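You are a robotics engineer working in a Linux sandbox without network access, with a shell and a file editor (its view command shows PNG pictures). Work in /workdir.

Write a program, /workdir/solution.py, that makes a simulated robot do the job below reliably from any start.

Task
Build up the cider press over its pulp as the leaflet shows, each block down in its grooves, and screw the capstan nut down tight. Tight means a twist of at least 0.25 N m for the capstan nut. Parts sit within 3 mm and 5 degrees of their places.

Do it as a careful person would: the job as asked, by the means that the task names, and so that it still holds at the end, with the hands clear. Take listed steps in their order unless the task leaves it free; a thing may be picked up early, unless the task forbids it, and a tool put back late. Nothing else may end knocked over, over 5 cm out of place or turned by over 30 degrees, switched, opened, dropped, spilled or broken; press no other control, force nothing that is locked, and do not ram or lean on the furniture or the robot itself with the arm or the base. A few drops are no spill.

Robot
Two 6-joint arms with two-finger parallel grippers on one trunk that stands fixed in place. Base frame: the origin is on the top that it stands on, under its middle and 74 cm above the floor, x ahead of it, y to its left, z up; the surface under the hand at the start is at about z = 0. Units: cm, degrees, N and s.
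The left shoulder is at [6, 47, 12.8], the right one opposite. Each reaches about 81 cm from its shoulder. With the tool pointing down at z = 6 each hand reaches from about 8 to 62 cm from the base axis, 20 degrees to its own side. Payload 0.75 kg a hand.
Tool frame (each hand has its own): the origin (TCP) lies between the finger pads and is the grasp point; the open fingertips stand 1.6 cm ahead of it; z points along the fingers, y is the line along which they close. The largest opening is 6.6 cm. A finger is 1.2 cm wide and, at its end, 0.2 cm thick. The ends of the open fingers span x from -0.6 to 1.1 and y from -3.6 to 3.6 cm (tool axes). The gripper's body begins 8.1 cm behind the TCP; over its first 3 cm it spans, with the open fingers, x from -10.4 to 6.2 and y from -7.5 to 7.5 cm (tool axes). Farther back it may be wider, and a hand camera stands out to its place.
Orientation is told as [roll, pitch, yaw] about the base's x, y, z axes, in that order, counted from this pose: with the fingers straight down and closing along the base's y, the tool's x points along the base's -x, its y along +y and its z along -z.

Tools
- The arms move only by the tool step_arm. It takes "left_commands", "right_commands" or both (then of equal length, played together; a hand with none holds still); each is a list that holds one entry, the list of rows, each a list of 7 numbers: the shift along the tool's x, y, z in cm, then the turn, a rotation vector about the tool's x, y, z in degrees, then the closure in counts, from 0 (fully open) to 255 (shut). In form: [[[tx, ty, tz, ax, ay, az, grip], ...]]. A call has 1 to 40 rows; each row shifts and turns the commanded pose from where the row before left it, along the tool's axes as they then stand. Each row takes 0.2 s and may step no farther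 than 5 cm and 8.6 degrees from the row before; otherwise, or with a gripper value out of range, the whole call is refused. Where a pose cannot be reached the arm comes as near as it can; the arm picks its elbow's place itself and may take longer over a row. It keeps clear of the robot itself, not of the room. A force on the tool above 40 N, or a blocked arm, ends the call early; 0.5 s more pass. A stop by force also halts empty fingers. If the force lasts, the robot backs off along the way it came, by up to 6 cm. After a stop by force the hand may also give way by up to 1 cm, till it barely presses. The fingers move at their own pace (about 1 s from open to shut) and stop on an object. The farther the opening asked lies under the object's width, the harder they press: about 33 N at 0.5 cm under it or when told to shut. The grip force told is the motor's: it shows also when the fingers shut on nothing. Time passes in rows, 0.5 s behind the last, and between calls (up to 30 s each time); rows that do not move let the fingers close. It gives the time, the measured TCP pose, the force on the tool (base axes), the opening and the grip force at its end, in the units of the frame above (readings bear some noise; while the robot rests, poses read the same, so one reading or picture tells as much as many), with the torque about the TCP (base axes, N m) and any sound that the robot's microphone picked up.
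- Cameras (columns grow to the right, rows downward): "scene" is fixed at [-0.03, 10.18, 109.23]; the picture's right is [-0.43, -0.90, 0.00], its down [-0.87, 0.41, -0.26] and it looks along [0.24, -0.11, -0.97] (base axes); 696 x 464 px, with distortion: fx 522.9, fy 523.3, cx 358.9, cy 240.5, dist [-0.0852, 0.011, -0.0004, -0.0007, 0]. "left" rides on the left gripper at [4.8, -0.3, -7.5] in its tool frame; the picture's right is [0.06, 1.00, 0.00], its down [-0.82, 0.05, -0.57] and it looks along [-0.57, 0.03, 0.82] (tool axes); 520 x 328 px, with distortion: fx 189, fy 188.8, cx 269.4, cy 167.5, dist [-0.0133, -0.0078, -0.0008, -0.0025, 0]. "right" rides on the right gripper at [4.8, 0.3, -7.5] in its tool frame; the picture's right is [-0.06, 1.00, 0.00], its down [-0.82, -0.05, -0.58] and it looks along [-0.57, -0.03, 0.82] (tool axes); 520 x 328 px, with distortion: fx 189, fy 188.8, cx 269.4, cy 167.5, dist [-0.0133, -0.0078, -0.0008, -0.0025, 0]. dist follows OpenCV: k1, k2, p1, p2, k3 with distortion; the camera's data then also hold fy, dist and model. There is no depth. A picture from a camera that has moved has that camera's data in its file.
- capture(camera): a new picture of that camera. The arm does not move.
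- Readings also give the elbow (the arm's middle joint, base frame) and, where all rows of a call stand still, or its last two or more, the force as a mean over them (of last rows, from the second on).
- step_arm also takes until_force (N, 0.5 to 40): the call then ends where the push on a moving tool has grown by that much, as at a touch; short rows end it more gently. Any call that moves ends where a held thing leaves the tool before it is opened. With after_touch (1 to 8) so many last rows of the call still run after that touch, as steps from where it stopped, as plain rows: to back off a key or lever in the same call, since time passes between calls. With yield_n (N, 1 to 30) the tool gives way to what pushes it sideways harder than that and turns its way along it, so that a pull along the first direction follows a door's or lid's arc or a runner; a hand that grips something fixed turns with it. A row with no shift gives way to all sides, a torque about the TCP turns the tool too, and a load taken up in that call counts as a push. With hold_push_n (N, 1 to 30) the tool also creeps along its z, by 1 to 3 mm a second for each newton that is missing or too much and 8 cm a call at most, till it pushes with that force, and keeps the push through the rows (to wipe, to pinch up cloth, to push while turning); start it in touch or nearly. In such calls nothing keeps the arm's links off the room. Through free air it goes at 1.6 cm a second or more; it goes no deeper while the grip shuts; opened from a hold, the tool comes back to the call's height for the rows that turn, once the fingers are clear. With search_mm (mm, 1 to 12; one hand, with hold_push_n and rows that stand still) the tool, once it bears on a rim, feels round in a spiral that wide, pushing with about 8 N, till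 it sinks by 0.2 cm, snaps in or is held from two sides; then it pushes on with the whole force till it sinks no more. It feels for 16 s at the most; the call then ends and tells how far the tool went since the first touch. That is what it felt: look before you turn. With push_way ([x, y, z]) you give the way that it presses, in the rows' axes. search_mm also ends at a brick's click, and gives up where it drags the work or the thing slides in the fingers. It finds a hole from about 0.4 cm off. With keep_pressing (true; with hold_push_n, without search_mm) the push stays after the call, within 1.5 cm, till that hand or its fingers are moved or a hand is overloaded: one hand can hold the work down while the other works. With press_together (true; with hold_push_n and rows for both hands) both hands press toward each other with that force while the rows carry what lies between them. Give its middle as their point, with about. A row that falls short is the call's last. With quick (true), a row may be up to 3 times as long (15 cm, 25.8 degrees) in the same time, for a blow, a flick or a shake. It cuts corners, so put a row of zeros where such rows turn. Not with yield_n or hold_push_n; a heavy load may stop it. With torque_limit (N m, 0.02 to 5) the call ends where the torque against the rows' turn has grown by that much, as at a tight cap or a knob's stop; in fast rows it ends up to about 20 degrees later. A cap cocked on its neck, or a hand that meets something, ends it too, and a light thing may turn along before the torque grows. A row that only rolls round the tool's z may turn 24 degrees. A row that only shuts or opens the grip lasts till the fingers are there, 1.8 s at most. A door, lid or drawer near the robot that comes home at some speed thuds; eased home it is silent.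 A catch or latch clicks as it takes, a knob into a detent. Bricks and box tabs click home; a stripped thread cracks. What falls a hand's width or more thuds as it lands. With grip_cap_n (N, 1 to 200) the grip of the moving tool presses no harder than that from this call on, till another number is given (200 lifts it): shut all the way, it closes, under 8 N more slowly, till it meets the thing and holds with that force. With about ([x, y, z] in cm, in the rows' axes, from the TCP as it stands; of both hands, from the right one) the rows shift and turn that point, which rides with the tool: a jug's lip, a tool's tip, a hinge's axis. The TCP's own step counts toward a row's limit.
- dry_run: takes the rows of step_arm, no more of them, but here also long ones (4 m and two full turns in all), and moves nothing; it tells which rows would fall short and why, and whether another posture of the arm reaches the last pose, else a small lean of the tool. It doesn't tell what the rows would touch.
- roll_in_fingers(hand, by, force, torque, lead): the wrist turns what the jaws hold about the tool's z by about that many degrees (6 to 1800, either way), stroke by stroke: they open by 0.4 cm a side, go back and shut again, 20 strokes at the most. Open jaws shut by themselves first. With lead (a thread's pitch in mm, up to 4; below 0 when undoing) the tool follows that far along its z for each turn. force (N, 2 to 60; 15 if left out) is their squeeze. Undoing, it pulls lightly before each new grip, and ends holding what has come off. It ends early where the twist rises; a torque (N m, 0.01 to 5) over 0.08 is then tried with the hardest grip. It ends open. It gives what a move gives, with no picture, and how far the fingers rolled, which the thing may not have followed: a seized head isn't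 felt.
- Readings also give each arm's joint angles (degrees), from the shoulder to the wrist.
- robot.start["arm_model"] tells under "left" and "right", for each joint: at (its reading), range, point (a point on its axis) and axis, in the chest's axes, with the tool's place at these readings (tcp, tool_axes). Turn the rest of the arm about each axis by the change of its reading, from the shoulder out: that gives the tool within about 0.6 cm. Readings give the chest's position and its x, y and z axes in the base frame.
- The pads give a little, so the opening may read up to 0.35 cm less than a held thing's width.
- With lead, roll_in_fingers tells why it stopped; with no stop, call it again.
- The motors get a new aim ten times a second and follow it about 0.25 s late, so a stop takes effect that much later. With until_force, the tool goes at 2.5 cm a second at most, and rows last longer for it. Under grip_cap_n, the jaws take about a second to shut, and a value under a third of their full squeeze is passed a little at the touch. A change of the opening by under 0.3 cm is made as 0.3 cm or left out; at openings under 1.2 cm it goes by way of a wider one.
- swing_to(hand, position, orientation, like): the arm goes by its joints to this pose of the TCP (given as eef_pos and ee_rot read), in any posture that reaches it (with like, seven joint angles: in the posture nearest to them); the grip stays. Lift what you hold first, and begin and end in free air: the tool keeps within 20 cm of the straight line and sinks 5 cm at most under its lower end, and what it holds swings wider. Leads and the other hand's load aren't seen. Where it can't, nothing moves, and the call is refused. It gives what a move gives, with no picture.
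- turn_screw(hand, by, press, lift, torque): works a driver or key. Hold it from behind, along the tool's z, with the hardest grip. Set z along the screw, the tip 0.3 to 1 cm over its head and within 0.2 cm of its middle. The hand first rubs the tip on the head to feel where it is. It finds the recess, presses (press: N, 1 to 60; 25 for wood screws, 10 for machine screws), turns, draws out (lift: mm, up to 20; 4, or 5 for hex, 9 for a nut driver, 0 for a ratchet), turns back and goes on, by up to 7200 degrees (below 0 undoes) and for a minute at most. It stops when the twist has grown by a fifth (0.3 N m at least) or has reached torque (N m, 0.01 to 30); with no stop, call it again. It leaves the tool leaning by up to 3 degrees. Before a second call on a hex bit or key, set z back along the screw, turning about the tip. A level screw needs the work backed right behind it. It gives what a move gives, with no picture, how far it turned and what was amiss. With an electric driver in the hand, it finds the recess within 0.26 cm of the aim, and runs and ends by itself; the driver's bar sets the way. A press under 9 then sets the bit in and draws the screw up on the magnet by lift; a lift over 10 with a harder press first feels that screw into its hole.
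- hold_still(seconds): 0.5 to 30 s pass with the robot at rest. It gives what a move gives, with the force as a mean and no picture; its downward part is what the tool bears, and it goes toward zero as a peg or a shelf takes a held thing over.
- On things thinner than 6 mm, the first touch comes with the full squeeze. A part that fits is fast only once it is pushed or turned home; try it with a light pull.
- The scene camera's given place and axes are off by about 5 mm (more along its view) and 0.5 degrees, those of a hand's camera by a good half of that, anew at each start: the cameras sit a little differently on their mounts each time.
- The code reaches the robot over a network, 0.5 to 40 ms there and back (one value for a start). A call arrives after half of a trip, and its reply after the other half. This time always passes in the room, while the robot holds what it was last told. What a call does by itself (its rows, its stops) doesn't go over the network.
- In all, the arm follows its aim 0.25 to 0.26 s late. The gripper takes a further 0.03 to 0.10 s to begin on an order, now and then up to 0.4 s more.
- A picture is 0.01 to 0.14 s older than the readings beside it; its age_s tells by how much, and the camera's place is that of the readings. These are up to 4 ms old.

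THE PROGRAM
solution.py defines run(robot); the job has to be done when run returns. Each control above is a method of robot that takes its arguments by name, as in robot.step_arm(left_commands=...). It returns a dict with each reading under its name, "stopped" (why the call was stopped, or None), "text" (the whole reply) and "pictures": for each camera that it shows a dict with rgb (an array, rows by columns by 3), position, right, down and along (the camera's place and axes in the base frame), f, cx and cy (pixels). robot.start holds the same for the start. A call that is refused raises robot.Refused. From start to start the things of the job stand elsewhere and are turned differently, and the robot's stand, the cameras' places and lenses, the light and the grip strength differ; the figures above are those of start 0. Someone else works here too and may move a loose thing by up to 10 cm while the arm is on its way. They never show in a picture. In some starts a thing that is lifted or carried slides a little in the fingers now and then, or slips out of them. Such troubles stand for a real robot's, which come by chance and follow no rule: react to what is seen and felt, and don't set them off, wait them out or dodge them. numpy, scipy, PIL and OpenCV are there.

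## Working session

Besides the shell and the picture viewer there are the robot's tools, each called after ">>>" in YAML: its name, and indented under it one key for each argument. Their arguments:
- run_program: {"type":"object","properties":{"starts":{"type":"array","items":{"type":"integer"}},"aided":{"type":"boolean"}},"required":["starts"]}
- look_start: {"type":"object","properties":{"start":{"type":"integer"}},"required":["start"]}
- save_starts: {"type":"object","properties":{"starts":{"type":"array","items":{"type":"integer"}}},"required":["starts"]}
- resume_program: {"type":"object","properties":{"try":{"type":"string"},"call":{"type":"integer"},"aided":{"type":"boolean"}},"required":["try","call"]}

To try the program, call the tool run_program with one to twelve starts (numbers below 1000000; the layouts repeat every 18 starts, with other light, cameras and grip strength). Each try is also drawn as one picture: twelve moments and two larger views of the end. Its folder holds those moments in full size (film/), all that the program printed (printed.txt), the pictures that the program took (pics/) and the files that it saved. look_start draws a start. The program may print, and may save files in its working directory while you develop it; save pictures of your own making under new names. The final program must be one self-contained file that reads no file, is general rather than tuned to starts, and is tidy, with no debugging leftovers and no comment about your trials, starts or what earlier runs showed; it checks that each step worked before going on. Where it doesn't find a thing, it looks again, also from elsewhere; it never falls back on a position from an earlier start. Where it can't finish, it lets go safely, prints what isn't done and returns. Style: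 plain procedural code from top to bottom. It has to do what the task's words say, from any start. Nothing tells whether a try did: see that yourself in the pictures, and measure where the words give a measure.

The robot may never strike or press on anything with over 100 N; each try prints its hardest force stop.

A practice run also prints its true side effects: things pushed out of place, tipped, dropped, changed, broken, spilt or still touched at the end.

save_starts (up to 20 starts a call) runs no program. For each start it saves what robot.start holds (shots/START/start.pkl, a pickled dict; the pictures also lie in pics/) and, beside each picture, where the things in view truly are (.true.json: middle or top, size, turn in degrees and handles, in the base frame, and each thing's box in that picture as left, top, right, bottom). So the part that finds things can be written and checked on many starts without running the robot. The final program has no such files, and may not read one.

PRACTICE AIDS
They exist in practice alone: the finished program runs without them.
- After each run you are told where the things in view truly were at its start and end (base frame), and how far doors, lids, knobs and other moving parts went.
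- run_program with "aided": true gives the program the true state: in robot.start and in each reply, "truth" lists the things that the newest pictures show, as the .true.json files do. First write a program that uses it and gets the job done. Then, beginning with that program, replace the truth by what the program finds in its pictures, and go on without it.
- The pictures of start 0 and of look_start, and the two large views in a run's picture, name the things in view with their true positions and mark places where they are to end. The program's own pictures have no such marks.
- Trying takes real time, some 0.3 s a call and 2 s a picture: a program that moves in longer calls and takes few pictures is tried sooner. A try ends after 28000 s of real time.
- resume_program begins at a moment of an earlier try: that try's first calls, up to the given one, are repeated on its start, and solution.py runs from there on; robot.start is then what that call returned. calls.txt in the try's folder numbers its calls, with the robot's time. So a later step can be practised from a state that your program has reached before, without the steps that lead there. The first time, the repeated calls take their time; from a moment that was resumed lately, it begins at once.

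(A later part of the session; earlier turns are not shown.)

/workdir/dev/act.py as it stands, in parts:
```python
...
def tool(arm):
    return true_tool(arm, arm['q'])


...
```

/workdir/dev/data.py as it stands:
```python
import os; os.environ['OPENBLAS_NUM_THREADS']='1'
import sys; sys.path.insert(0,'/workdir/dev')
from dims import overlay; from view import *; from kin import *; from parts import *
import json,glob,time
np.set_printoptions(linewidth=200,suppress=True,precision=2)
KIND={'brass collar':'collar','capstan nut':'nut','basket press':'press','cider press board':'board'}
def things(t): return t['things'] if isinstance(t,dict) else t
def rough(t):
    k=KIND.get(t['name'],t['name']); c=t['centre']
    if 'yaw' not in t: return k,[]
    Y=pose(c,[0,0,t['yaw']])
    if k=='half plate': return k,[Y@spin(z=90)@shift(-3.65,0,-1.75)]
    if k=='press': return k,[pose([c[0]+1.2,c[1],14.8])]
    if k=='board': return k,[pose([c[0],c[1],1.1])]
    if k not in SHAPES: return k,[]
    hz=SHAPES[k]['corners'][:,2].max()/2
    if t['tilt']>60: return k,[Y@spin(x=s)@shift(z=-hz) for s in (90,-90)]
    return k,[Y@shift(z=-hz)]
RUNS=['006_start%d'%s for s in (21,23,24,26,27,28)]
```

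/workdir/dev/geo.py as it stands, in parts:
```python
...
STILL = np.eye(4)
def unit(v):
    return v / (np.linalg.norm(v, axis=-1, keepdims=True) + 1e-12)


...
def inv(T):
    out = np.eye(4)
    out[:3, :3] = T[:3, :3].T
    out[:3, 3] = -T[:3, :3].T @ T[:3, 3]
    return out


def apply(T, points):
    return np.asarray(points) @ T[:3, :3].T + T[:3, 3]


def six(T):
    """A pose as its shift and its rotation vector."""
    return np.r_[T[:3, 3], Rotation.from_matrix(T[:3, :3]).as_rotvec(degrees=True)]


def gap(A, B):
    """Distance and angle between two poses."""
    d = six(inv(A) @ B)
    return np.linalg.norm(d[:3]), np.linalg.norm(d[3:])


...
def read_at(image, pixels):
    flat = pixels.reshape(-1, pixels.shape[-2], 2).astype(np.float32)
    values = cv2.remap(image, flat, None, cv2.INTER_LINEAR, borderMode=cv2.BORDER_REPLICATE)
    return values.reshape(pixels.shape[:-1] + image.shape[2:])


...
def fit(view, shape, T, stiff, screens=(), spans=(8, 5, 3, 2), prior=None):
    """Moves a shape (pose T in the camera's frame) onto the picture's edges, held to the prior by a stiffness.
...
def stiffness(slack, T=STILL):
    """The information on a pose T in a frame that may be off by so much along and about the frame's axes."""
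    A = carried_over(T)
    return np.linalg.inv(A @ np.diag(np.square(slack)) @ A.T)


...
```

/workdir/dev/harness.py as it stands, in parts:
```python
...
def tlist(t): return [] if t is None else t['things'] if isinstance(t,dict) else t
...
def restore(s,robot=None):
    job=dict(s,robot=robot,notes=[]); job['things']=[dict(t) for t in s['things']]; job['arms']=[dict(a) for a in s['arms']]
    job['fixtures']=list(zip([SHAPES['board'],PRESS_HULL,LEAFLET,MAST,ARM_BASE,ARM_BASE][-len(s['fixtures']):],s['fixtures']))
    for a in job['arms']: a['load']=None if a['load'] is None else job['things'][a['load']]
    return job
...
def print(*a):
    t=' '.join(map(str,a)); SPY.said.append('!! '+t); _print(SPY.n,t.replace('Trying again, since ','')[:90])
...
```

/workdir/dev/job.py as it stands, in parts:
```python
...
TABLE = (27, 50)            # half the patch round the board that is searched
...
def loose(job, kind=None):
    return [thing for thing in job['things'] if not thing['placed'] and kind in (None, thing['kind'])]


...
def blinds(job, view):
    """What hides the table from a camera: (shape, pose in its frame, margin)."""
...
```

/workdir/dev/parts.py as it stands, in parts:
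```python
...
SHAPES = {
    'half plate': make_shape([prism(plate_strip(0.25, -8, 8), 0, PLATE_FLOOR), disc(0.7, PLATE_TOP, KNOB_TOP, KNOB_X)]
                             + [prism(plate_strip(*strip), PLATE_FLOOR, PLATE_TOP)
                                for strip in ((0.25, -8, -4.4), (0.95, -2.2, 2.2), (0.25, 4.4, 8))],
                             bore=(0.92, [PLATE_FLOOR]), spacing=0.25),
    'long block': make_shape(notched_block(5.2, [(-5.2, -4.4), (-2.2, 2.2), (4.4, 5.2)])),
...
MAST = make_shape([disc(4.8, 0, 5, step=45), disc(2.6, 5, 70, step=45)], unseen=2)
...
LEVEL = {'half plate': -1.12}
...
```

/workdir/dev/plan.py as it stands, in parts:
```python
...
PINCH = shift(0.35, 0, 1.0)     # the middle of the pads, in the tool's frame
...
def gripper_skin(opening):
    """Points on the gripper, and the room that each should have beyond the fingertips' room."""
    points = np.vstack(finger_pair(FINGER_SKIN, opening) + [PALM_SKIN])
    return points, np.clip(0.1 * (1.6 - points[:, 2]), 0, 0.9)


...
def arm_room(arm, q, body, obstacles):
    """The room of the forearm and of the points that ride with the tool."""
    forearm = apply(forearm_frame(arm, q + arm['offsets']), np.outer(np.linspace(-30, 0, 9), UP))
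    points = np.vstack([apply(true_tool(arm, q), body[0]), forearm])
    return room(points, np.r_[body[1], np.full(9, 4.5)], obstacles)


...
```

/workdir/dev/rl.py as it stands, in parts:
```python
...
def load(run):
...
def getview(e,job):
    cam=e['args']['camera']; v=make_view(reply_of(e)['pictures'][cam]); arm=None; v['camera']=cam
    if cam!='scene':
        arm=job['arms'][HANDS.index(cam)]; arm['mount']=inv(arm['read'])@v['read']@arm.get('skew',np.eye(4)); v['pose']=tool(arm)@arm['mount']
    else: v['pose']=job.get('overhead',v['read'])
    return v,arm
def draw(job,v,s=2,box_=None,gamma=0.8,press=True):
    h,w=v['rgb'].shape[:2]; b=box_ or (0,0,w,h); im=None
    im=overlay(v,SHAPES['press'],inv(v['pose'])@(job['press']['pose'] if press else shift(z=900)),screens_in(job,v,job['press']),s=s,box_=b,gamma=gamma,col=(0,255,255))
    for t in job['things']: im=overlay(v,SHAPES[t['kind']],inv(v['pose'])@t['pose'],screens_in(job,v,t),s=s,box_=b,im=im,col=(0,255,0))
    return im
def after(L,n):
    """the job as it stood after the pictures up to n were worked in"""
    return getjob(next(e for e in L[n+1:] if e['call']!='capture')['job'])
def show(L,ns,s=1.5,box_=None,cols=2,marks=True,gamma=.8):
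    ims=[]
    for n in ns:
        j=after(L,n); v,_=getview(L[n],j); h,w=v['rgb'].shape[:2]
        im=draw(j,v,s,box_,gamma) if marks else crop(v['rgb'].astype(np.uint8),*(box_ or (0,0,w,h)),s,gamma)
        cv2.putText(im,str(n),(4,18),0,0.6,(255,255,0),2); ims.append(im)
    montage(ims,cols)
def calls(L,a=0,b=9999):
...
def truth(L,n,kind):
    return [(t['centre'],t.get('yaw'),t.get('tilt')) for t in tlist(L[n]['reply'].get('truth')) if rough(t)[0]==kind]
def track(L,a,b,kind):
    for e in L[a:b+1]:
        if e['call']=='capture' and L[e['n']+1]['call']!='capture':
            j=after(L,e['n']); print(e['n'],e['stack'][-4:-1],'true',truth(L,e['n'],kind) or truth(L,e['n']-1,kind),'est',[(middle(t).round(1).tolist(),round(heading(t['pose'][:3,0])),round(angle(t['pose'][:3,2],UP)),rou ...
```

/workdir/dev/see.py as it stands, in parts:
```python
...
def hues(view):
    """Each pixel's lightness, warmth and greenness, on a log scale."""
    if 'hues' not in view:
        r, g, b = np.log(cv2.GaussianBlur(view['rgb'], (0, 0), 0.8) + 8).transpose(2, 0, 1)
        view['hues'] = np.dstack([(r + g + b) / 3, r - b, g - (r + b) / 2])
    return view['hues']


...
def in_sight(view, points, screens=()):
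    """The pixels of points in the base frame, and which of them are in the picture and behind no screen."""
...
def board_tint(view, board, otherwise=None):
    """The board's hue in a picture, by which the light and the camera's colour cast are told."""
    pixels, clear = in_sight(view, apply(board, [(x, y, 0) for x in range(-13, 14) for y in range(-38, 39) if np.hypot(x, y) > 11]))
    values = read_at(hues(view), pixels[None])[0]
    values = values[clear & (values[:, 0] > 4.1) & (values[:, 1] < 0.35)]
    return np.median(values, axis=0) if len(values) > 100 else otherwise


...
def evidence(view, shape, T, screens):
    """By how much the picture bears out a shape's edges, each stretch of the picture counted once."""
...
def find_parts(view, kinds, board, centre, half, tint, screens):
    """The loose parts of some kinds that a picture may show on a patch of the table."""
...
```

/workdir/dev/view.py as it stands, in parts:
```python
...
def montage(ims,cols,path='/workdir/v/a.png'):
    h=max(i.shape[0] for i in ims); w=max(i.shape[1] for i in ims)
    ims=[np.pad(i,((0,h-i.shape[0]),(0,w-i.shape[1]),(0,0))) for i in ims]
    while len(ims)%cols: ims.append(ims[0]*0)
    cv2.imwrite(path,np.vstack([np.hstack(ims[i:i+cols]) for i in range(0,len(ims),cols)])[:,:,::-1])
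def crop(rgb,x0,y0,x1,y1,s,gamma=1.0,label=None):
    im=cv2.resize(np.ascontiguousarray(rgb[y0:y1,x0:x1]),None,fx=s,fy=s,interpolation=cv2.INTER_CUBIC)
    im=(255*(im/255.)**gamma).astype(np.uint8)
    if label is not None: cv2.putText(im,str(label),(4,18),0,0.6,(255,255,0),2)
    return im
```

View /workdir/v/a.png

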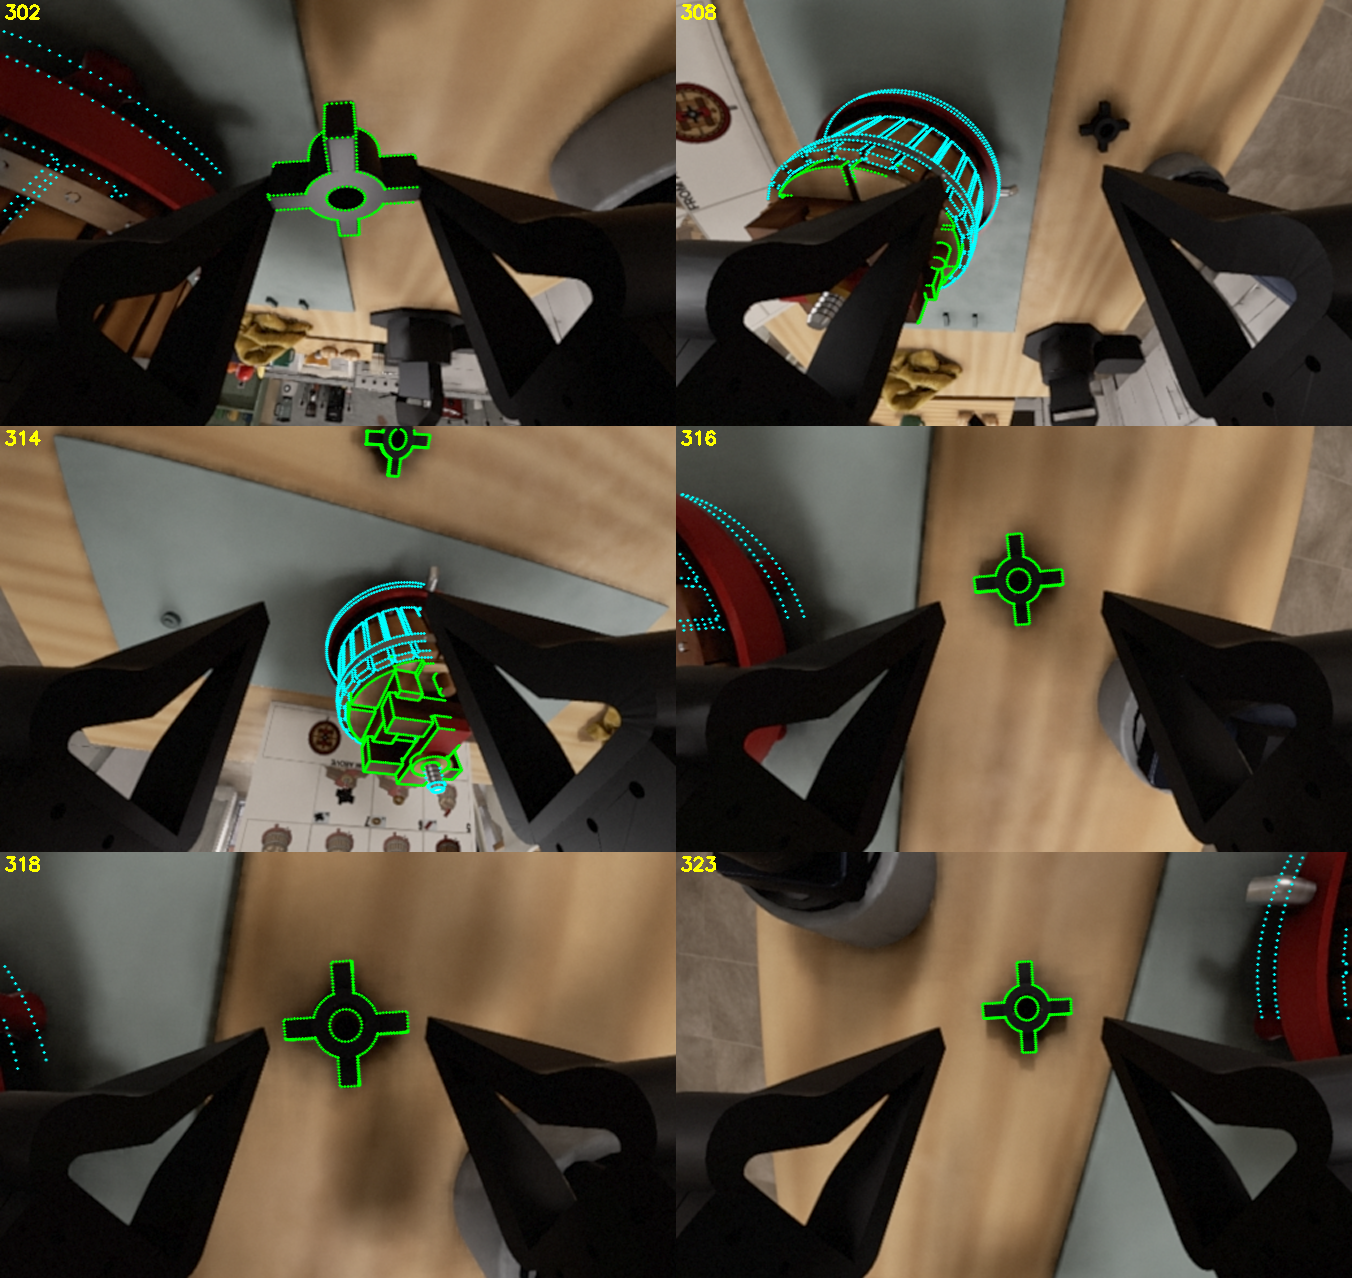

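```bash
cd /workdir/dev; export OPENBLAS_NUM_THREADS=1; python3 - <<'E'
from rl import *
L=load('021:39'); track(L,108,166,'long block')
print([(e['n'],round(e['cpu'])) for e in L[105:170:4]])
show(L,[111,113,119,136,153,155],1.1,cols=2)
for r in ('42','39','41','45'):
    L=load('021:'+r); print(r,[max(e['reply']['left_grasp_force'],e['reply']['right_grasp_force']) for e in L if 'pick' in e['stack'] and 'set_grip' in e['stack']])
E
```

```text
109 ['make_way', 'take_post', 'survey'] true [([16.0, 1.3, 1.0], 94.0, 90), ([34.0, -2.7, 16.3], 0.0, 0)] est [([16.1, 1.0, 1.0], -86, 94, 0.54)]
111 ['bring', 'approach', 'look_about'] true [([15.2, 0.6, 1.0], 93.0, 90), ([34.0, -2.7, 16.3], 0.0, 0)] est [([16.1, 0.9, 1.1], -86, 92, 0.57)]
113 ['next_step', 'bring', 'pick'] true [([8.6, -4.5, 1.0], 86.0, 90), ([34.0, -2.7, 16.3], 0.0, 0)] est []
115 ['seek', 'look_over', 'look_about'] true [([8.6, -4.5, 1.0], 86.0, 90), ([34.0, -2.7, 16.3], 0.0, 0)] est [([8.5, -4.8, 1.0], -94, 91, 0.54)]
117 ['make_way', 'take_post', 'survey'] true [([8.6, -4.5, 1.0], 86.0, 90), ([34.0, -2.7, 16.3], 0.0, 0)] est [([8.5, -4.8, 1.0], -94, 91, 0.54)]
119 ['bring', 'approach', 'look_about'] true [([8.6, -4.5, 1.0], 86.0, 90), ([34.0, -2.7, 16.3], 0.0, 0)] est [([8.7, -4.7, 1.1], -94, 91, 0.43)]
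122 ['next_step', 'bring', 'pick'] true [([8.6, -4.5, 1.0], 86.0, 90), ([34.0, -2.7, 16.3], 0.0, 0)] est [([8.7, -4.6, 1.2], -94, 91, 0.43)]
126 ['bring', 'pick', 'regard_load'] true [([8.4, -4.5, 5.3], 87.0, 90), ([34.0, -2.7, 16.3], 0.0, 0)] est [([8.5, -4.6, 5.5], -94, 90, 0.43)]
128 ['bring', 'set_down', 'regard_load'] true [([42.8, -17.2, 4.8], 0.0, 89), ([34.0, -2.7, 16.3], 0.0, 0)] est [([42.9, -17.8, 4.9], 180, 89, 0.43)]
136 ['bring', 'approach', 'look_about'] true [([42.7, -17.1, 2.1], 0.0, 90), ([34.0, -2.7, 16.3], 0.0, 0)] est [([42.7, -17.6, 2.1], 180, 90, 0.58)]
138 ['next_step', 'bring', 'pick'] true [([42.7, -17.1, 2.1], 0.0, 90), ([34.0, -2.7, 16.3], 0.0, 0)] est [([42.9, -17.6, 2.1], 180, 90, 0.58)]
143 ['bring', 'pick', 'regard_load'] true [([42.7, -17.1, 6.2], 0.0, 90), ([34.0, -2.7, 16.3], 0.0, 0)] est [([42.8, -17.7, 6.3], 179, 90, 0.58)]
145 ['bring', 'set_down', 'regard_load'] true [([25.1, -17.6, 9.1], -47.0, 90), ([34.0, -2.7, 16.3], 0.0, 0)] est [([25.1, -17.9, 9.2], 151, 90, 0.58)]
153 ['bring', 'approach', 'look_about'] true [([25.2, -17.3, 6.3], -88.0, 90), ([34.0, -2.7, 16.3], 0.0, 0)] est []
155 ['seek', 'look_over', 'look_about'] true [([25.2, -17.3, 6.3], -88.0, 90), ([34.0, -2.7, 16.3], 0.0, 0)] est []
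157 ['seek', 'look_over', 'look_about'] true [([25.2, -17.3, 6.3], -88.0, 90), ([34.0, -2.7, 16.3], 0.0, 0)] est []
159 ['seek', 'look_over', 'look_about'] true [([25.2, -17.3, 6.3], -88.0, 90), ([34.0, -2.7, 16.3], 0.0, 0)] est [([50.0, -32.3, 1.4], 90, 161, 0.4)]
161 ['bring', 'approach', 'look_about'] true [([25.2, -17.3, 6.3], -88.0, 90), ([34.0, -2.7, 16.3], 0.0, 0)] est []
163 ['seek', 'look_over', 'look_about'] true [([25.2, -17.3, 6.3], -88.0, 90), ([34.0, -2.7, 16.3], 0.0, 0)] est [([49.9, -34.1, 1.3], 90, 170, 0.39)]
165 ['bring', 'approach', 'look_about'] true [([25.2, -17.3, 6.3], -88.0, 90), ([34.0, -2.7, 16.3], 0.0, 0)] est []
[(105, 113), (109, 131), (113, 139), (117, 155), (121, 166), (125, 166), (129, 174), (133, 174), (137, 186), (141, 187), (145, 192), (149, 193), (153, 198), (157, 211), (161, 264), (165, 307), (169, 355)]
42 [32.8, 33.2, 33.1, 33.1, 33.6, 33.1, 32.9, 33.2, 33.0, 33.3, 32.5, 32.2]
39 [31.2, 31.5, 31.2, 30.5, 30.8]
41 [32.8, 32.8, 32.6, 33.1, 32.7, 32.8, 32.9, 33.5, 33.0, 32.4, 32.9]
45 [21.9, 22.2, 22.2, 22.4, 22.2, 22.0, 22.4, 21.7, 22.3, 15.4, 22.1, 22.0]
```

View /workdir/v/a.png

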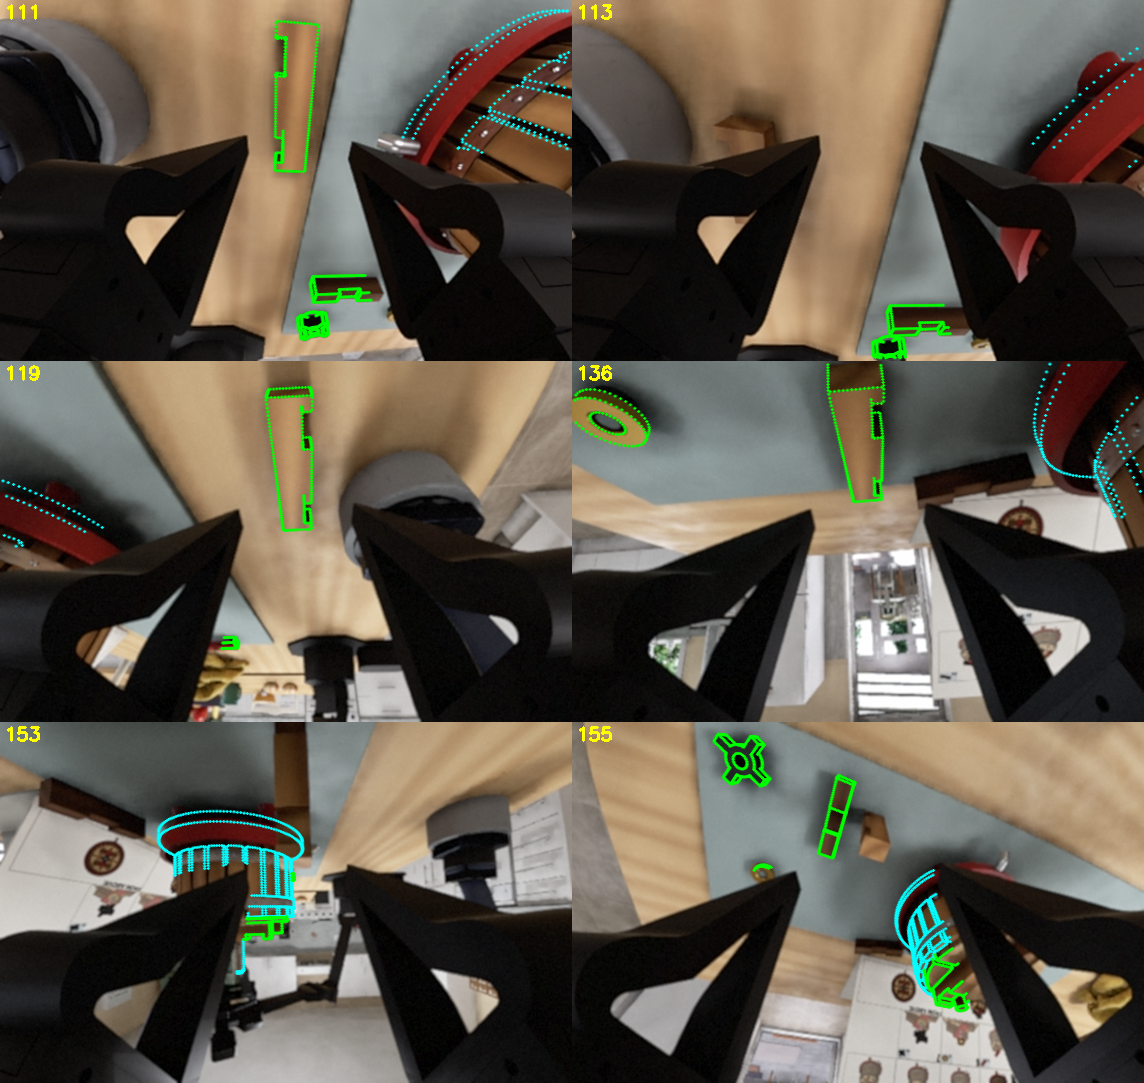

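```bash
cd /workdir/dev; export OPENBLAS_NUM_THREADS=1; python3 - <<'E'
from rl import *
L=load('021:42')
for n in (296,298,317,319,320,324,325,327,328,330,333,335,431,433,441):
    e=L[n]
    if e['call']!='step_arm': continue
    j=restore(L[n+1]['job']); R=j['arms'][1]
    print(n,e['stack'][2:5],'pinch',(tool(R)@PINCH)[:3,3],'read',R['read'][:3,3],'aim',R['aim'][:3,3],'q',R['q'].round(0),'dir',tool(R)[:3,2],'F',e['reply']['right_contact_force'])
print(R['offsets'],six(R['drift']),len(R['fixes']))
track(L,396,464,'nut')
E
```

```text
296 ['pick', 'line_up', 'glide'] pinch [17.73 -2.78  4.52] read [16.23 -2.55  5.22] aim [16.16 -2.57  5.02] q [79. 25. 99. -8. 33. -8.] dir [ 0.12  0.36 -0.92] F [-0.9, -1.0, 3.1]
298 ['pick', 'line_up', 'glide'] pinch [17.87 -2.3   2.34] read [16.31 -2.07  3.04] aim [16.03 -2.1   2.71] q [79. 28. 99. -9. 29. -7.] dir [ 0.12  0.37 -0.92] F [0.6, 2.1, 5.7]
317 ['pick', 'line_up', 'glide'] pinch [13.06 -6.16  4.44] read [12.05 -4.94  3.92] aim [11.96 -5.37  3.45] q [ 87.  52.  58. -12. 100. -16.] dir [ 0.11 -0.52 -0.85] F [1.1, 3.0, 4.6]
319 ['pick', 'line_up', 'glide'] pinch [13.07 -6.47  3.35] read [12.07 -5.24  2.82] aim [12.19 -6.18  1.15] q [ 87.  53.  59. -12.  99. -16.] dir [ 0.11 -0.53 -0.84] F [0.0, 2.9, 4.4]
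320 ['pick', 'line_up', 'drive'] pinch [13.07 -6.49  3.34] read [12.07 -5.26  2.8 ] aim [12.24 -6.21  1.03] q [ 87.  53.  59. -12.  99. -16.] dir [ 0.11 -0.53 -0.84] F [-0.2, 3.2, 4.0]
324 ['pick', 'line_up', 'glide'] pinch [12.73 -7.23  4.55] read [11.97 -7.81  4.14] aim [11.88 -8.59  2.35] q [ 77.  19. 111.  17.  32. 138.] dir [-0.12  0.36 -0.92] F [1.0, 1.5, 5.7]
325 ['pick', 'line_up', 'drive'] pinch [12.68 -7.25  4.41] read [11.93 -7.83  4.  ] aim [12.07 -8.46  2.37] q [ 77.  19. 111.  17.  32. 138.] dir [-0.12  0.36 -0.93] F [-1.2, -3.6, 3.5]
327 ['pick', 'line_up', 'glide'] pinch [12.62 -6.72  1.91] read [11.81 -7.32  1.51] aim [11.84 -8.33 -0.28] q [ 77.  23. 111.  20.  28. 134.] dir [-0.12  0.36 -0.93] F [0.8, 1.9, 5.1]
328 ['pick', 'line_up', 'drive'] pinch [12.64 -6.91  1.82] read [11.83 -7.49  1.44] aim [12.03 -8.09  0.43] q [ 77.  23. 111.  19.  28. 136.] dir [-0.11  0.35 -0.93] F [-0.4, 0.4, -4.4]
330 ['pick', 'line_up', 'drive'] pinch [12.73 -6.78  1.88] read [11.91 -7.36  1.5 ] aim [12.09 -8.08  0.45] q [ 77.  23. 111.  19.  28. 136.] dir [-0.11  0.35 -0.93] F [2.4, 4.6, -3.1]
333 ['pick', 'line_up', 'drive'] pinch [12.77 -6.91  1.85] read [11.95 -7.48  1.47] aim [12.16 -7.88  0.5 ] q [ 77.  23. 111.  18.  28. 136.] dir [-0.11  0.35 -0.93] F [-0.1, 1.6, -2.9]
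335 ['pick', 'line_up', 'drive'] pinch [12.78 -6.88  1.89] read [11.96 -7.45  1.51] aim [12.19 -7.84  0.53] q [ 77.  23. 111.  18.  28. 136.] dir [-0.11  0.35 -0.93] F [1.1, 1.0, -4.5]
431 ['pick', 'line_up', 'glide'] pinch [ 36.83 -20.44   4.45] read [ 35.17 -20.07   5.49] aim [ 35.34 -20.87   4.78] q [ 55.  23. 103. -33.  51. -80.] dir [ 0.38 -0.15 -0.91] F [1.3, 1.8, 4.8]
433 ['pick', 'line_up', 'drive'] pinch [ 36.88 -20.74   4.59] read [ 35.22 -20.34   5.63] aim [ 35.52 -20.73   5.75] q [ 55.  23. 103. -34.  52. -79.] dir [ 0.38 -0.16 -0.91] F [-1.6, -2.2, -4.1]
441 ['pick', 'line_up', 'glide'] pinch [ 37.38 -20.32   3.44] read [ 35.66 -19.93   4.47] aim [ 35.75 -21.32   2.34] q [ 55.  24. 103. -35.  49. -80.] dir [ 0.39 -0.14 -0.91] F [-8.3, -0.2, 30.4]
[-0.33 -0.03 -0.34  3.21  0.9  -0.62] [ 1.58  0.   -0.08 -0.22  0.03 -0.14] 8
397 ['bring', 'approach', 'look_about'] true [([36.3, -22.0, 2.3], -30.0, 180)] est []
399 ['seek', 'look_over', 'look_about'] true [([36.3, -22.0, 2.3], -30.0, 180)] est [([37.4, -21.7, 1.7], 61, 5, 0.38)]
401 ['bring', 'approach', 'look_about'] true [([36.3, -22.0, 2.3], -30.0, 180)] est []
403 ['seek', 'look_over', 'look_about'] true [([36.3, -22.0, 2.3], -30.0, 180)] est [([37.4, -21.7, 1.6], 61, 3, 0.38)]
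405 ['bring', 'approach', 'look_about'] true [([36.3, -22.0, 2.3], -30.0, 180)] est []
407 ['seek', 'look_over', 'look_about'] true [([36.3, -22.0, 2.3], -30.0, 180)] est [([37.4, -21.7, 1.7], 61, 5, 0.36)]
409 ['bring', 'approach', 'look_about'] true [([36.3, -22.0, 2.3], -30.0, 180)] est []
411 ['seek', 'look_over', 'look_about'] true [([36.3, -22.0, 2.3], -30.0, 180)] est [([37.3, -21.7, 1.8], 61, 5, 0.36)]
413 ['bring', 'approach', 'look_about'] true [([36.3, -22.0, 2.3], -30.0, 180)] est [([37.5, -21.4, 1.3], 61, 3, 0.4)]
415 ['bring', 'approach', 'look_about'] true [([36.3, -22.0, 2.3], -30.0, 180)] est [([37.3, -21.4, 1.3], 60, 2, 0.38)]
425 ['next_step', 'bring', 'pick'] true [([36.3, -22.0, 2.3], -30.0, 180)] est [([37.3, -21.4, 1.4], 61, 1, 0.38)]
430 ['bring', 'approach', 'look_about'] true [([36.4, -22.1, 2.3], -27.0, 180)] est [([37.5, -21.5, 1.3], 64, 2, 0.48)]
440 ['next_step', 'bring', 'pick'] true [([36.4, -22.1, 2.3], -27.0, 180)] est [([37.4, -21.5, 1.4], 64, 2, 0.48)]
445 ['bring', 'approach', 'look_about'] true [([36.7, -22.0, 2.3], -26.0, 180)] est [([37.8, -21.3, 1.3], 64, 3, 0.48)]
447 ['bring', 'approach', 'look_about'] true [([36.7, -22.0, 2.3], -26.0, 180)] est [([37.8, -21.3, 1.3], 65, 3, 0.45)]
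449 ['bring', 'approach', 'look_about'] true [([36.7, -22.0, 2.3], -26.0, 180)] est [([37.7, -21.4, 1.3], 65, 3, 0.4)]
459 ['next_step', 'bring', 'pick'] true [([36.7, -22.0, 2.3], -26.0, 180)] est [([37.7, -21.4, 1.2], 65, 1, 0.4)]
```

```bash
cd /workdir/dev; export OPENBLAS_NUM_THREADS=1; python3 - <<'E'
import pickle,glob,re,collections
seen=collections.Counter()
for d in sorted(glob.glob('/workdir/runs/0[01]*/log.pkl')):
    try: L=pickle.load(open(d,'rb'))
    except Exception as x: continue
    if not isinstance(L,list): continue
    for e in L:
        r=e.get('reply') or e.get('state') or {}
        if isinstance(r,dict) and 'text' in r and 'left_eef_pos' in r:
            for line in r['text'].split('\n'):
                if not re.match(r'^(left_|right_|t:|chest|truth)',line):
                    k=re.sub(r'-?[\d.]+','#',line)[:260]
                    if not seen[k]: print(d[14:26],line[:420])
                    seen[k]+=1
    keys=r.keys() if isinstance(r,dict) else None
print(keys)
E
```

```text
004_start0/l right joints allow a turn about the tool's z of: [140.0, -200.0]
004_start0/l left joints allow a turn about the tool's z of: [150.0, -200.0]Traceback (most recent call last):
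  File "<stdin>", line 8, in <module>
AttributeError: 'tuple' object has no attribute 'get'
```

```bash
cd /workdir/dev; export OPENBLAS_NUM_THREADS=1; python3 - <<'E'
import pickle,glob,re,collections
seen=collections.Counter()
for d in sorted(glob.glob('/workdir/runs/0[01]*/log.pkl')):
    try: L=pickle.load(open(d,'rb'))
    except Exception as x: continue
    if not isinstance(L,list): continue
    for e in L:
        if not isinstance(e,dict): continue
        r=e.get('reply') or e.get('state') or {}
        if isinstance(r,dict) and 'text' in r and 'left_eef_pos' in r:
            keys=list(r.keys()); last=r
            for line in r['text'].split('\n'):
                if not re.match(r'^(left_|right_|t:|chest|truth)',line):
                    k=re.sub(r'-?[\d.]+','#',line)[:260]
                    if not seen[k]: print(d[14:26],line[:520])
                    seen[k]+=1
print(keys); print(last['text'][:1500])
E
python3 - <<'E'
from rl import *
L=load('021:42'); print(L[319]['reply'].keys()); print({k:v for k,v in L[319]['reply'].items() if k not in('truth',) and not k.startswith('left')})
E
```

```text
004_start0/l right joints allow a turn about the tool's z of: [140.0, -200.0]
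004_start0/l left joints allow a turn about the tool's z of: [150.0, -200.0]
012_start13/ stops so far: 1, the hardest at 42 N
012_start13/ stopped in row 1 (left hand): the force on the tool passed its limit at 42 N (the readings are from after the stop); the commanded pose is now the measured one
017_start0/l stopped in row 3 (right hand): the force on the tool passed its limit at 47 N (the readings are from after the stop); the commanded pose is now the measured one
019_start0/l stopped in row 6 (right hand): the torque grew by the amount asked; the commanded pose is now the measured one
['stopped', 'text', 't', 'left_eef_pos', 'left_ee_rot', 'left_contact_force', 'left_mean force', 'left_ft_torque', 'left_opening', 'left_grasp_force', 'left_joint angles', 'left_elbow', 'right_eef_pos', 'right_ee_rot', 'right_contact_force', 'right_mean force', 'right_ft_torque', 'right_opening', 'right_grasp_force', 'right_joint angles', 'right_elbow', 'chest position', 'chest axes', 'truth', 'pictures']
t: 851.4
left_eef_pos: [25.78, 12.74, 28.0]
left_ee_rot: [0.7, -43.3, -56.5]
left_contact_force: [-0.3, -0.2, 0.1]
left_mean force: [0.1, -0.34, -0.04]
left_ft_torque: [-0.01, 0.03, -0.01]
left_opening: 6.58
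left_grasp_force: 0.0
left_joint angles: [62.4, -18.8, 0.0, 109.9, -6.6, 46.0, 8.8]
left_elbow: [4.1, 50.59, 43.11]
right_eef_pos: [33.61, 0.55, 23.57]
right_ee_rot: [-10.9, -9.5, 102.2]
right_contact_force: [6.0, 5.8, 4.1]
right_mean force: [5.87, 6.64, 4.25]
right_ft_torque: [-0.42, -0.4, 1.36]
right_opening: 4.53
right_grasp_force: 10.2
right_joint angles: [60.6, 32.5, 0.0, 42.0, -2.0, 91.3, -41.1]
right_elbow: [16.38, -28.6, 34.9]
chest position: [-0.0, -0.01, 12.8]
chest axes: [[1.0, 0.0, 0.0], [0.0, 1.0, 0.0], [0.0, 0.0, 1.0]]
dict_keys(['stopped', 'text', 't', 'left_eef_pos', 'left_ee_rot', 'left_contact_force', 'left_ft_torque', 'left_opening', 'left_grasp_force', 'left_joint angles', 'left_elbow', 'right_eef_pos', 'right_ee_rot', 'right_contact_force', 'right_ft_torque', 'right_opening', 'right_grasp_force', 'right_joint angles', 'right_elbow', 'right hand out of reach, approached as far as the arm can', "right joints allow a turn about the tool's z of", 'chest position', 'chest axes', 'truth', 'pictures'])
{'stopped': None, 'text': '', 't': 703.8, 'right_eef_pos': [12.07, -5.24, 2.82], 'right_ee_rot': [-2.4, 33.2, 103.8], 'right_contact_force': [0.0, 2.9, 4.4], 'right_ft_torque': [-0.24, 0.11, -0.09], 'right_opening': 6.6, 'right_grasp_force': 0.1, 'right_joint angles': [87.1, 42.2, 0.0, 70.4, -11.5, 98.8, -16.0], 'right_elbow': [7.2, -22.5, 31.0], 'right hand out of reach, approached as far as the arm can': "row 3 (row 3: the arm would meet the robot's body; short by 0.6 cm and 0.0 degrees)", "right joints allow a turn about the tool's z of": [0.0, -30.0], 'chest position': [-0.0, -0.01, 12.8], 'chest axes': [[1.0, 0.0, 0.0], [0.0, 1.0, 0.0], [0.0, 0.0, 1.0]], 'pictures': {}}
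```

```bash
cd /workdir/dev; export OPENBLAS_NUM_THREADS=1; python3 - <<'E'
from rl import *
import collections
keys=collections.Counter()
for d in sorted(glob.glob('/workdir/runs/02*')):
    L=load(os.path.basename(d))
    for e in L[1:-1]:
        for k,v in e['reply'].items():
            keys[k]+=1
            if 'reach' in k or 'sound' in k:
                j=restore(L[e['n']+1]['job']); a=j['arms'][k.startswith('right')]
                print(d[-11:],e['n'],e['stack'][2:5],k[:14],v, 'mast %.1f'%arm_room(a,a['q'],gripper_skin(6.6),[(MAST,STILL)]) if 'reach' in k else '')
print([k for k in keys if not k.startswith('left')])
L=load('021:45'); calls(L,289,299); track(L,289,303,'collar')
L=load('021:38'); track(L,176,204,'dark block')
E
```

```text
021_start42 319 ['pick', 'line_up', 'glide'] right hand out row 3 (row 3: the arm would meet the robot's body; short by 0.6 cm and 0.0 degrees) mast 0.2
['stopped', 'text', 't', 'right_eef_pos', 'right_ee_rot', 'right_contact_force', 'right_ft_torque', 'right_opening', 'right_grasp_force', 'right_joint angles', 'right_elbow', 'chest position', 'chest axes', 'truth', 'pictures', "right joints allow a turn about the tool's z of", 'taken', 'right_mean force', 'stopped in row 32 (left hand)', 'stopped in row 35 (left hand)', 'stopped in row 4 (left hand)', 'stopped in row 36 (left hand)', 'stopped in row 5 (left hand)', 'stopped in row 7 (left hand)', 'stopped in row 6 (right hand)', 'heard', 'stopped in row 8 (right hand)', 'right hand out of reach, approached as far as the arm can', 'stopped in row 34 (left hand)']
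    -> 0.15/0.14
289 615.7 approach/travel r12 p[39.1, -28.7, 10.3] F[1 1 4] op5.8 
290  approach/look_about/look right
291 618.8 pick/line_up/glide r6 p[38.29, -29.44, 6.55] F[1 2 4] op5.8 
292  pick/look right
293 620.4 pick/line_up/glide r4 p[38.06, -29.88, 4.32] F[1 2 4] op5.8 
294 622.0 pick/set_grip r1 p[38.2, -30.14, 4.2] F[3 1 4] op0.0 
    !! Trying again, since the fingers shut to 0.0 cm on the collar.
295 623.1 get_clear/set_grip r1 p[38.09, -30.02, 4.26] F[2 1 4] op3.01 
296 624.8 get_clear/draw_back/glide r6 p[38.44, -29.22, 8.96] F[ 1  0 -8] op3.01 
297 631.2 approach/travel r10 p[36.41, -28.59, 10.42] F[ 8  9 -1] op5.8 
298  approach/look_about/look right
299 634.3 pick/line_up/glide r7 p[36.93, -29.44, 5.82] F[0 2 6] op5.8 
290 ['bring', 'approach', 'look_about'] true [([38.0, -30.5, 2.4], -90.0, 0)] est [([38.6, -30.7, 2.5], 0, 2, 0.5)]
292 ['next_step', 'bring', 'pick'] true [([38.0, -30.5, 2.4], -90.0, 0)] est [([38.5, -30.6, 2.5], 0, 2, 0.5)]
298 ['bring', 'approach', 'look_about'] true [([38.2, -30.6, 2.4], -91.0, 0)] est [([38.9, -30.8, 2.4], 0, 1, 0.69)]
300 ['next_step', 'bring', 'pick'] true [([38.2, -30.6, 2.4], -91.0, 0)] est [([38.8, -30.8, 2.3], 0, 1, 0.69)]
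177 ['bring', 'approach', 'look_about'] true [([30.8, 0.5, 18.3], -90.0, 0), ([41.7, -15.2, 2.4], 136.0, 0)] est []
179 ['seek', 'look_over', 'look_about'] true [([30.8, 0.5, 18.3], -90.0, 0), ([41.7, -15.2, 2.4], 136.0, 0)] est [([42.0, -15.2, 2.4], 136, 0, 0.42)]
181 ['bring', 'approach', 'look_about'] true [([30.8, 0.5, 18.3], -90.0, 0), ([41.7, -15.2, 2.4], 136.0, 0)] est []
183 ['seek', 'look_over', 'look_about'] true [([30.8, 0.5, 18.3], -90.0, 0), ([41.7, -15.2, 2.4], 136.0, 0)] est [([42.0, -15.1, 2.3], 137, 1, 0.46)]
185 ['bring', 'approach', 'look_about'] true [([30.8, 0.5, 18.3], -90.0, 0), ([41.7, -15.2, 2.4], 136.0, 0)] est []
187 ['seek', 'look_over', 'look_about'] true [([30.8, 0.5, 18.3], -90.0, 0), ([41.7, -15.2, 2.4], 136.0, 0)] est [([42.0, -15.2, 2.3], 136, 1, 0.47)]
189 ['bring', 'approach', 'look_about'] true [([30.8, 0.5, 18.3], -90.0, 0), ([41.7, -15.2, 2.4], 136.0, 0)] est []
191 ['seek', 'look_over', 'look_about'] true [([30.8, 0.5, 18.3], -90.0, 0), ([41.7, -15.2, 2.4], 136.0, 0)] est [([41.9, -15.3, 2.4], 136, 0, 0.43)]
193 ['bring', 'approach', 'look_about'] true [([30.8, 0.5, 18.3], -90.0, 0), ([41.7, -15.2, 2.4], 136.0, 0)] est []
195 ['seek', 'look_over', 'look_about'] true [([30.8, 0.5, 18.3], -90.0, 0), ([41.7, -15.2, 2.4], 136.0, 0)] est [([42.0, -15.2, 2.3], 137, 0, 0.45)]
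197 ['bring', 'approach', 'look_about'] true [([30.8, 0.5, 18.3], -90.0, 0), ([41.7, -15.2, 2.4], 136.0, 0)] est []
199 ['seek', 'look_over', 'look_about'] true [([30.8, 0.5, 18.3], -90.0, 0), ([41.7, -15.2, 2.4], 136.0, 0)] est [([41.9, -15.2, 2.4], 136, 1, 0.41)]
201 ['bring', 'approach', 'look_about'] true [([30.8, 0.5, 18.3], -90.0, 0), ([41.7, -15.2, 2.4], 136.0, 0)] est [([41.9, -15.2, 2.4], 136, 0, 0.37)]
204 ['next_step', 'bring', 'pick'] true [([30.8, 0.5, 18.3], -90.0, 0), ([41.7, -15.2, 2.4], 136.0, 0)] est [([41.9, -15.2, 2.4], 136, 0, 0.37)]
```

```bash
cd /workdir/dev; export OPENBLAS_NUM_THREADS=1; python3 - <<'E'
from rl import *
for d in sorted(glob.glob('/workdir/runs/02*')):
    L=load(os.path.basename(d))
    print(d[-11:],[(e['n'],e['reply']['heard']) for e in L if 'heard' in e['reply']])
ims=[]
def im(r,n,marks,g=.7):
    L=load(r); j=after(L,n); v,_=getview(L[n],j); return draw(j,v,1.25,None,g) if marks else crop(v['rgb'].astype(np.uint8),0,0,520,328,1.25,g,n)
L=load('021:38'); caps=[e['n'] for e in L[297:316] if e['call']=='capture']; print([(n,L[n]['args']['camera']) for n in caps]); print(truth(L,caps[0],'nut'))
ims=[im('021:38',177,0),im('021:38',179,0),im('021:45',292,1)]+[im('021:38',n,0) for n in caps if L[n]['args']['camera']=='right'][:3]
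montage(ims,2)
L=load('021:45'); j=restore(L[294]['job']); R=j['arms'][1]; th=loose(j,'collar')[0]; print('collar in pinch frame',six(inv(tool(R)@PINCH)@th['pose']),tool(R)[:3,2],(tool(R)@PINCH)[:3,3],th['pose'][:3,3])
E
```

```text
/020_start0 []
/020_start1 []
020_start13 []
/020_start4 []
021_start38 []
021_start39 []
021_start41 []
021_start42 [(305, 'thud')]
021_start43 []
021_start45 []
[(298, 'right'), (300, 'right'), (302, 'left'), (304, 'left'), (306, 'right'), (308, 'right'), (310, 'left'), (312, 'left'), (315, 'scene')]
[([26.1, -41.2, 1.7], 64.0, 24)]
collar in pinch frame [ -0.28  -0.06   0.74 -80.03 138.14 -15.58] [-0.19 -0.3  -0.94] [ 38.49 -30.61   3.04] [ 38.53 -30.63   2.25]
```

View /workdir/v/a.png

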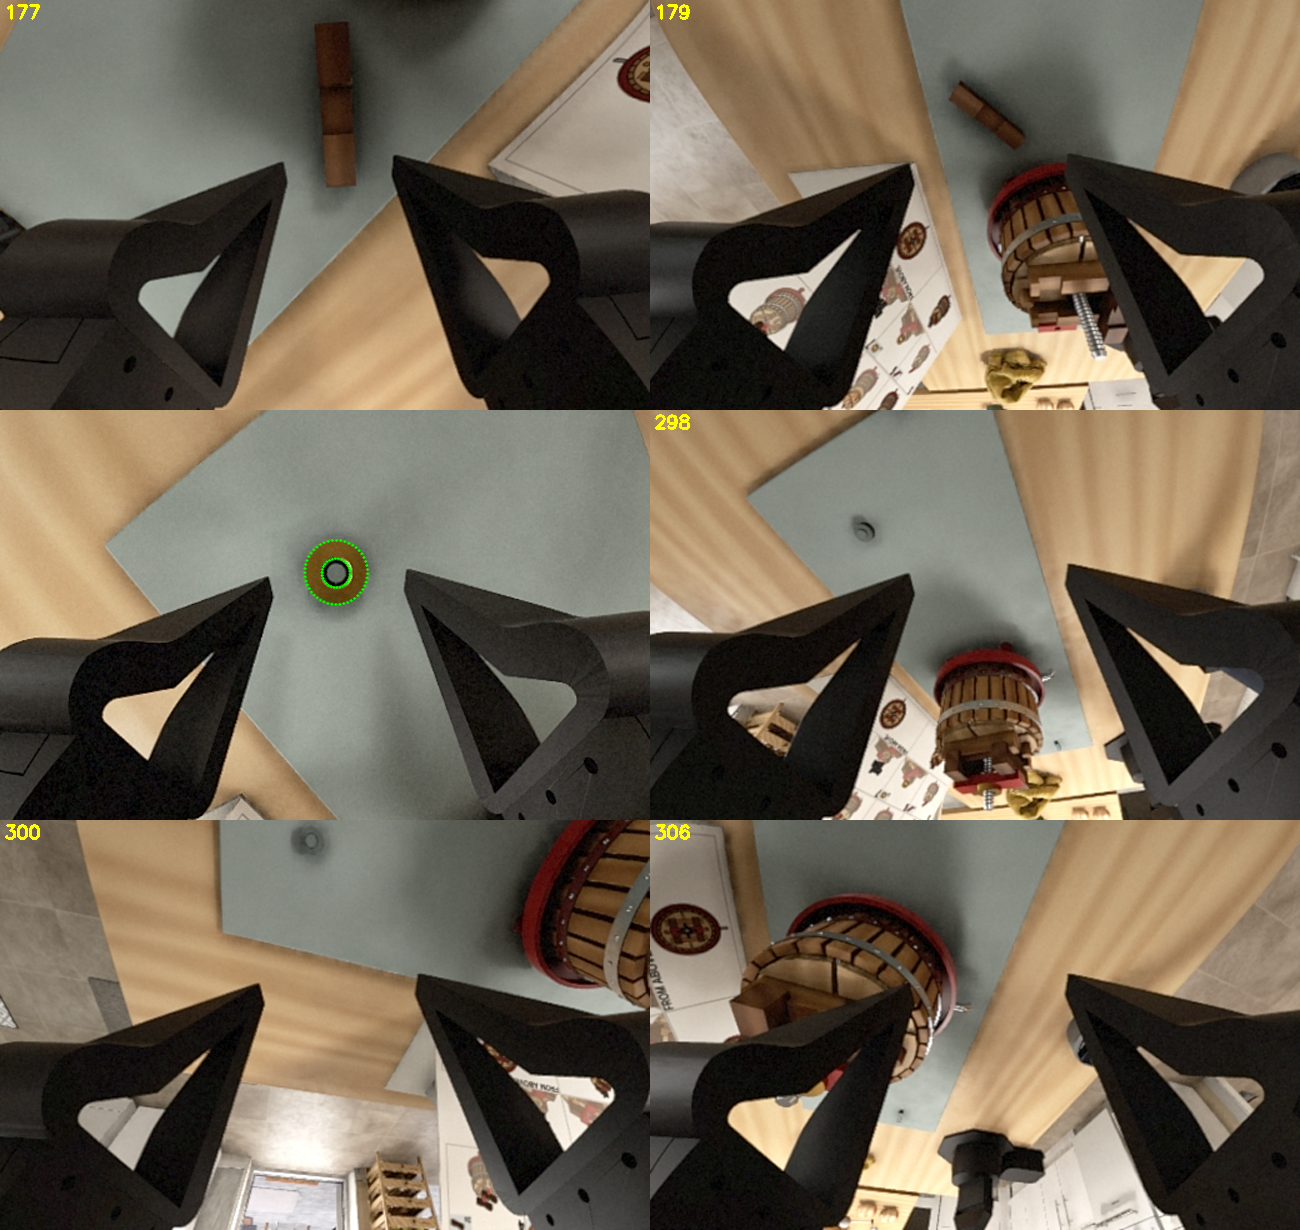

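```bash
cd /workdir/dev; export OPENBLAS_NUM_THREADS=1; cat > d1.py <<'E'
# labelled set: every stock-taking picture; true loose parts examined from their true pose, and all candidates of find_parts
from rl import *
import see
def cases(runs):
    for d in runs:
        L=load(d); seen=[]
        for e in L[1:-1]:
            if e['call']=='capture' and ('look_about' in e['stack'] or 'look_down' in e['stack']):
                j=after(L,e['n']); j0=restore(e['job'])
                if j0['press']: j['things']=j0['things']
                else: j['things']=[]
                v,arm=getview(e,j)
                if any(gap(v['pose'],P)[0]<3 and gap(v['pose'],P)[1]<10 and k==len([t for t in j['things'] if t['placed']]) for P,k in seen): continue
                seen.append((v['pose'],len([t for t in j['things'] if t['placed']])))
                T=[t for t in tlist(e['reply'].get('truth')) if rough(t)[0] in LEVEL and t['centre'][2]<12]
                yield d,e['n'],j,v,T
def centre_of(v):
    if v['camera']=='scene': return np.array([34,0.]),TABLE
    a=v['pose'][:3,:3]@unit(np.array([0,-.35,1])); o=v['pose'][:3,3]; p=o+a*min(45,(o[2]-2)/max(-a[2],.2)); return p[:2],(16,16)
def feats(v,th,tint,scr):
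    sh=SHAPES[th['kind']]; px,clear=in_sight(v,apply(th['pose'],sh['core']),scr); h=read_at(hues(v),px[None])[0]-tint
    T=inv(v['pose'])@th['pose']; f=fit(v,sh,T,stiffness([.01]*6),scr,spans=(2,))
    return dict(kind=th['kind'],pose=th['pose'],score=th['score'],hue=h,clear=clear,share=f[1],count=f[2],ev=evidence(v,sh,T,scr),dist=np.linalg.norm(T[:3,3]))
if __name__=='__main__':
    out=[]
    for d,n,j,v,T in cases(sys.argv[2:]):
        scr=blinds(j,v); tint=board_tint(v,j['board']['pose'],j['tint']); c,half=centre_of(v)
        F=[feats(v,th,tint,scr) for th in find_parts(v,list(LEVEL),j['board']['pose'],c,half,tint,scr)]
        out.append(dict(run=d,n=n,cam=v['camera'],found=F,truth=T,centre=c,half=half,vis=[in_sight(v,apply(rough(t)[1][0],SHAPES[rough(t)[0]]['core']),scr)[1].mean() for t in T]))
    pickle.dump(out,open(sys.argv[1],'wb'))
E
(time python3 d1.py /tmp/da.pkl 020:0 020:13 021:38 021:41 021:45 ) > /tmp/da.log 2>&1 &
(time python3 d1.py /tmp/db.pkl 020:1 020:4 021:42 021:43 021:39 ) > /tmp/db.log 2>&1 &
wait; cat /tmp/da.log /tmp/db.log
```

```text
Still running in the background as job /tmp/bash_jobs.1000/d38b3b80a5ae (pid 5212).
```

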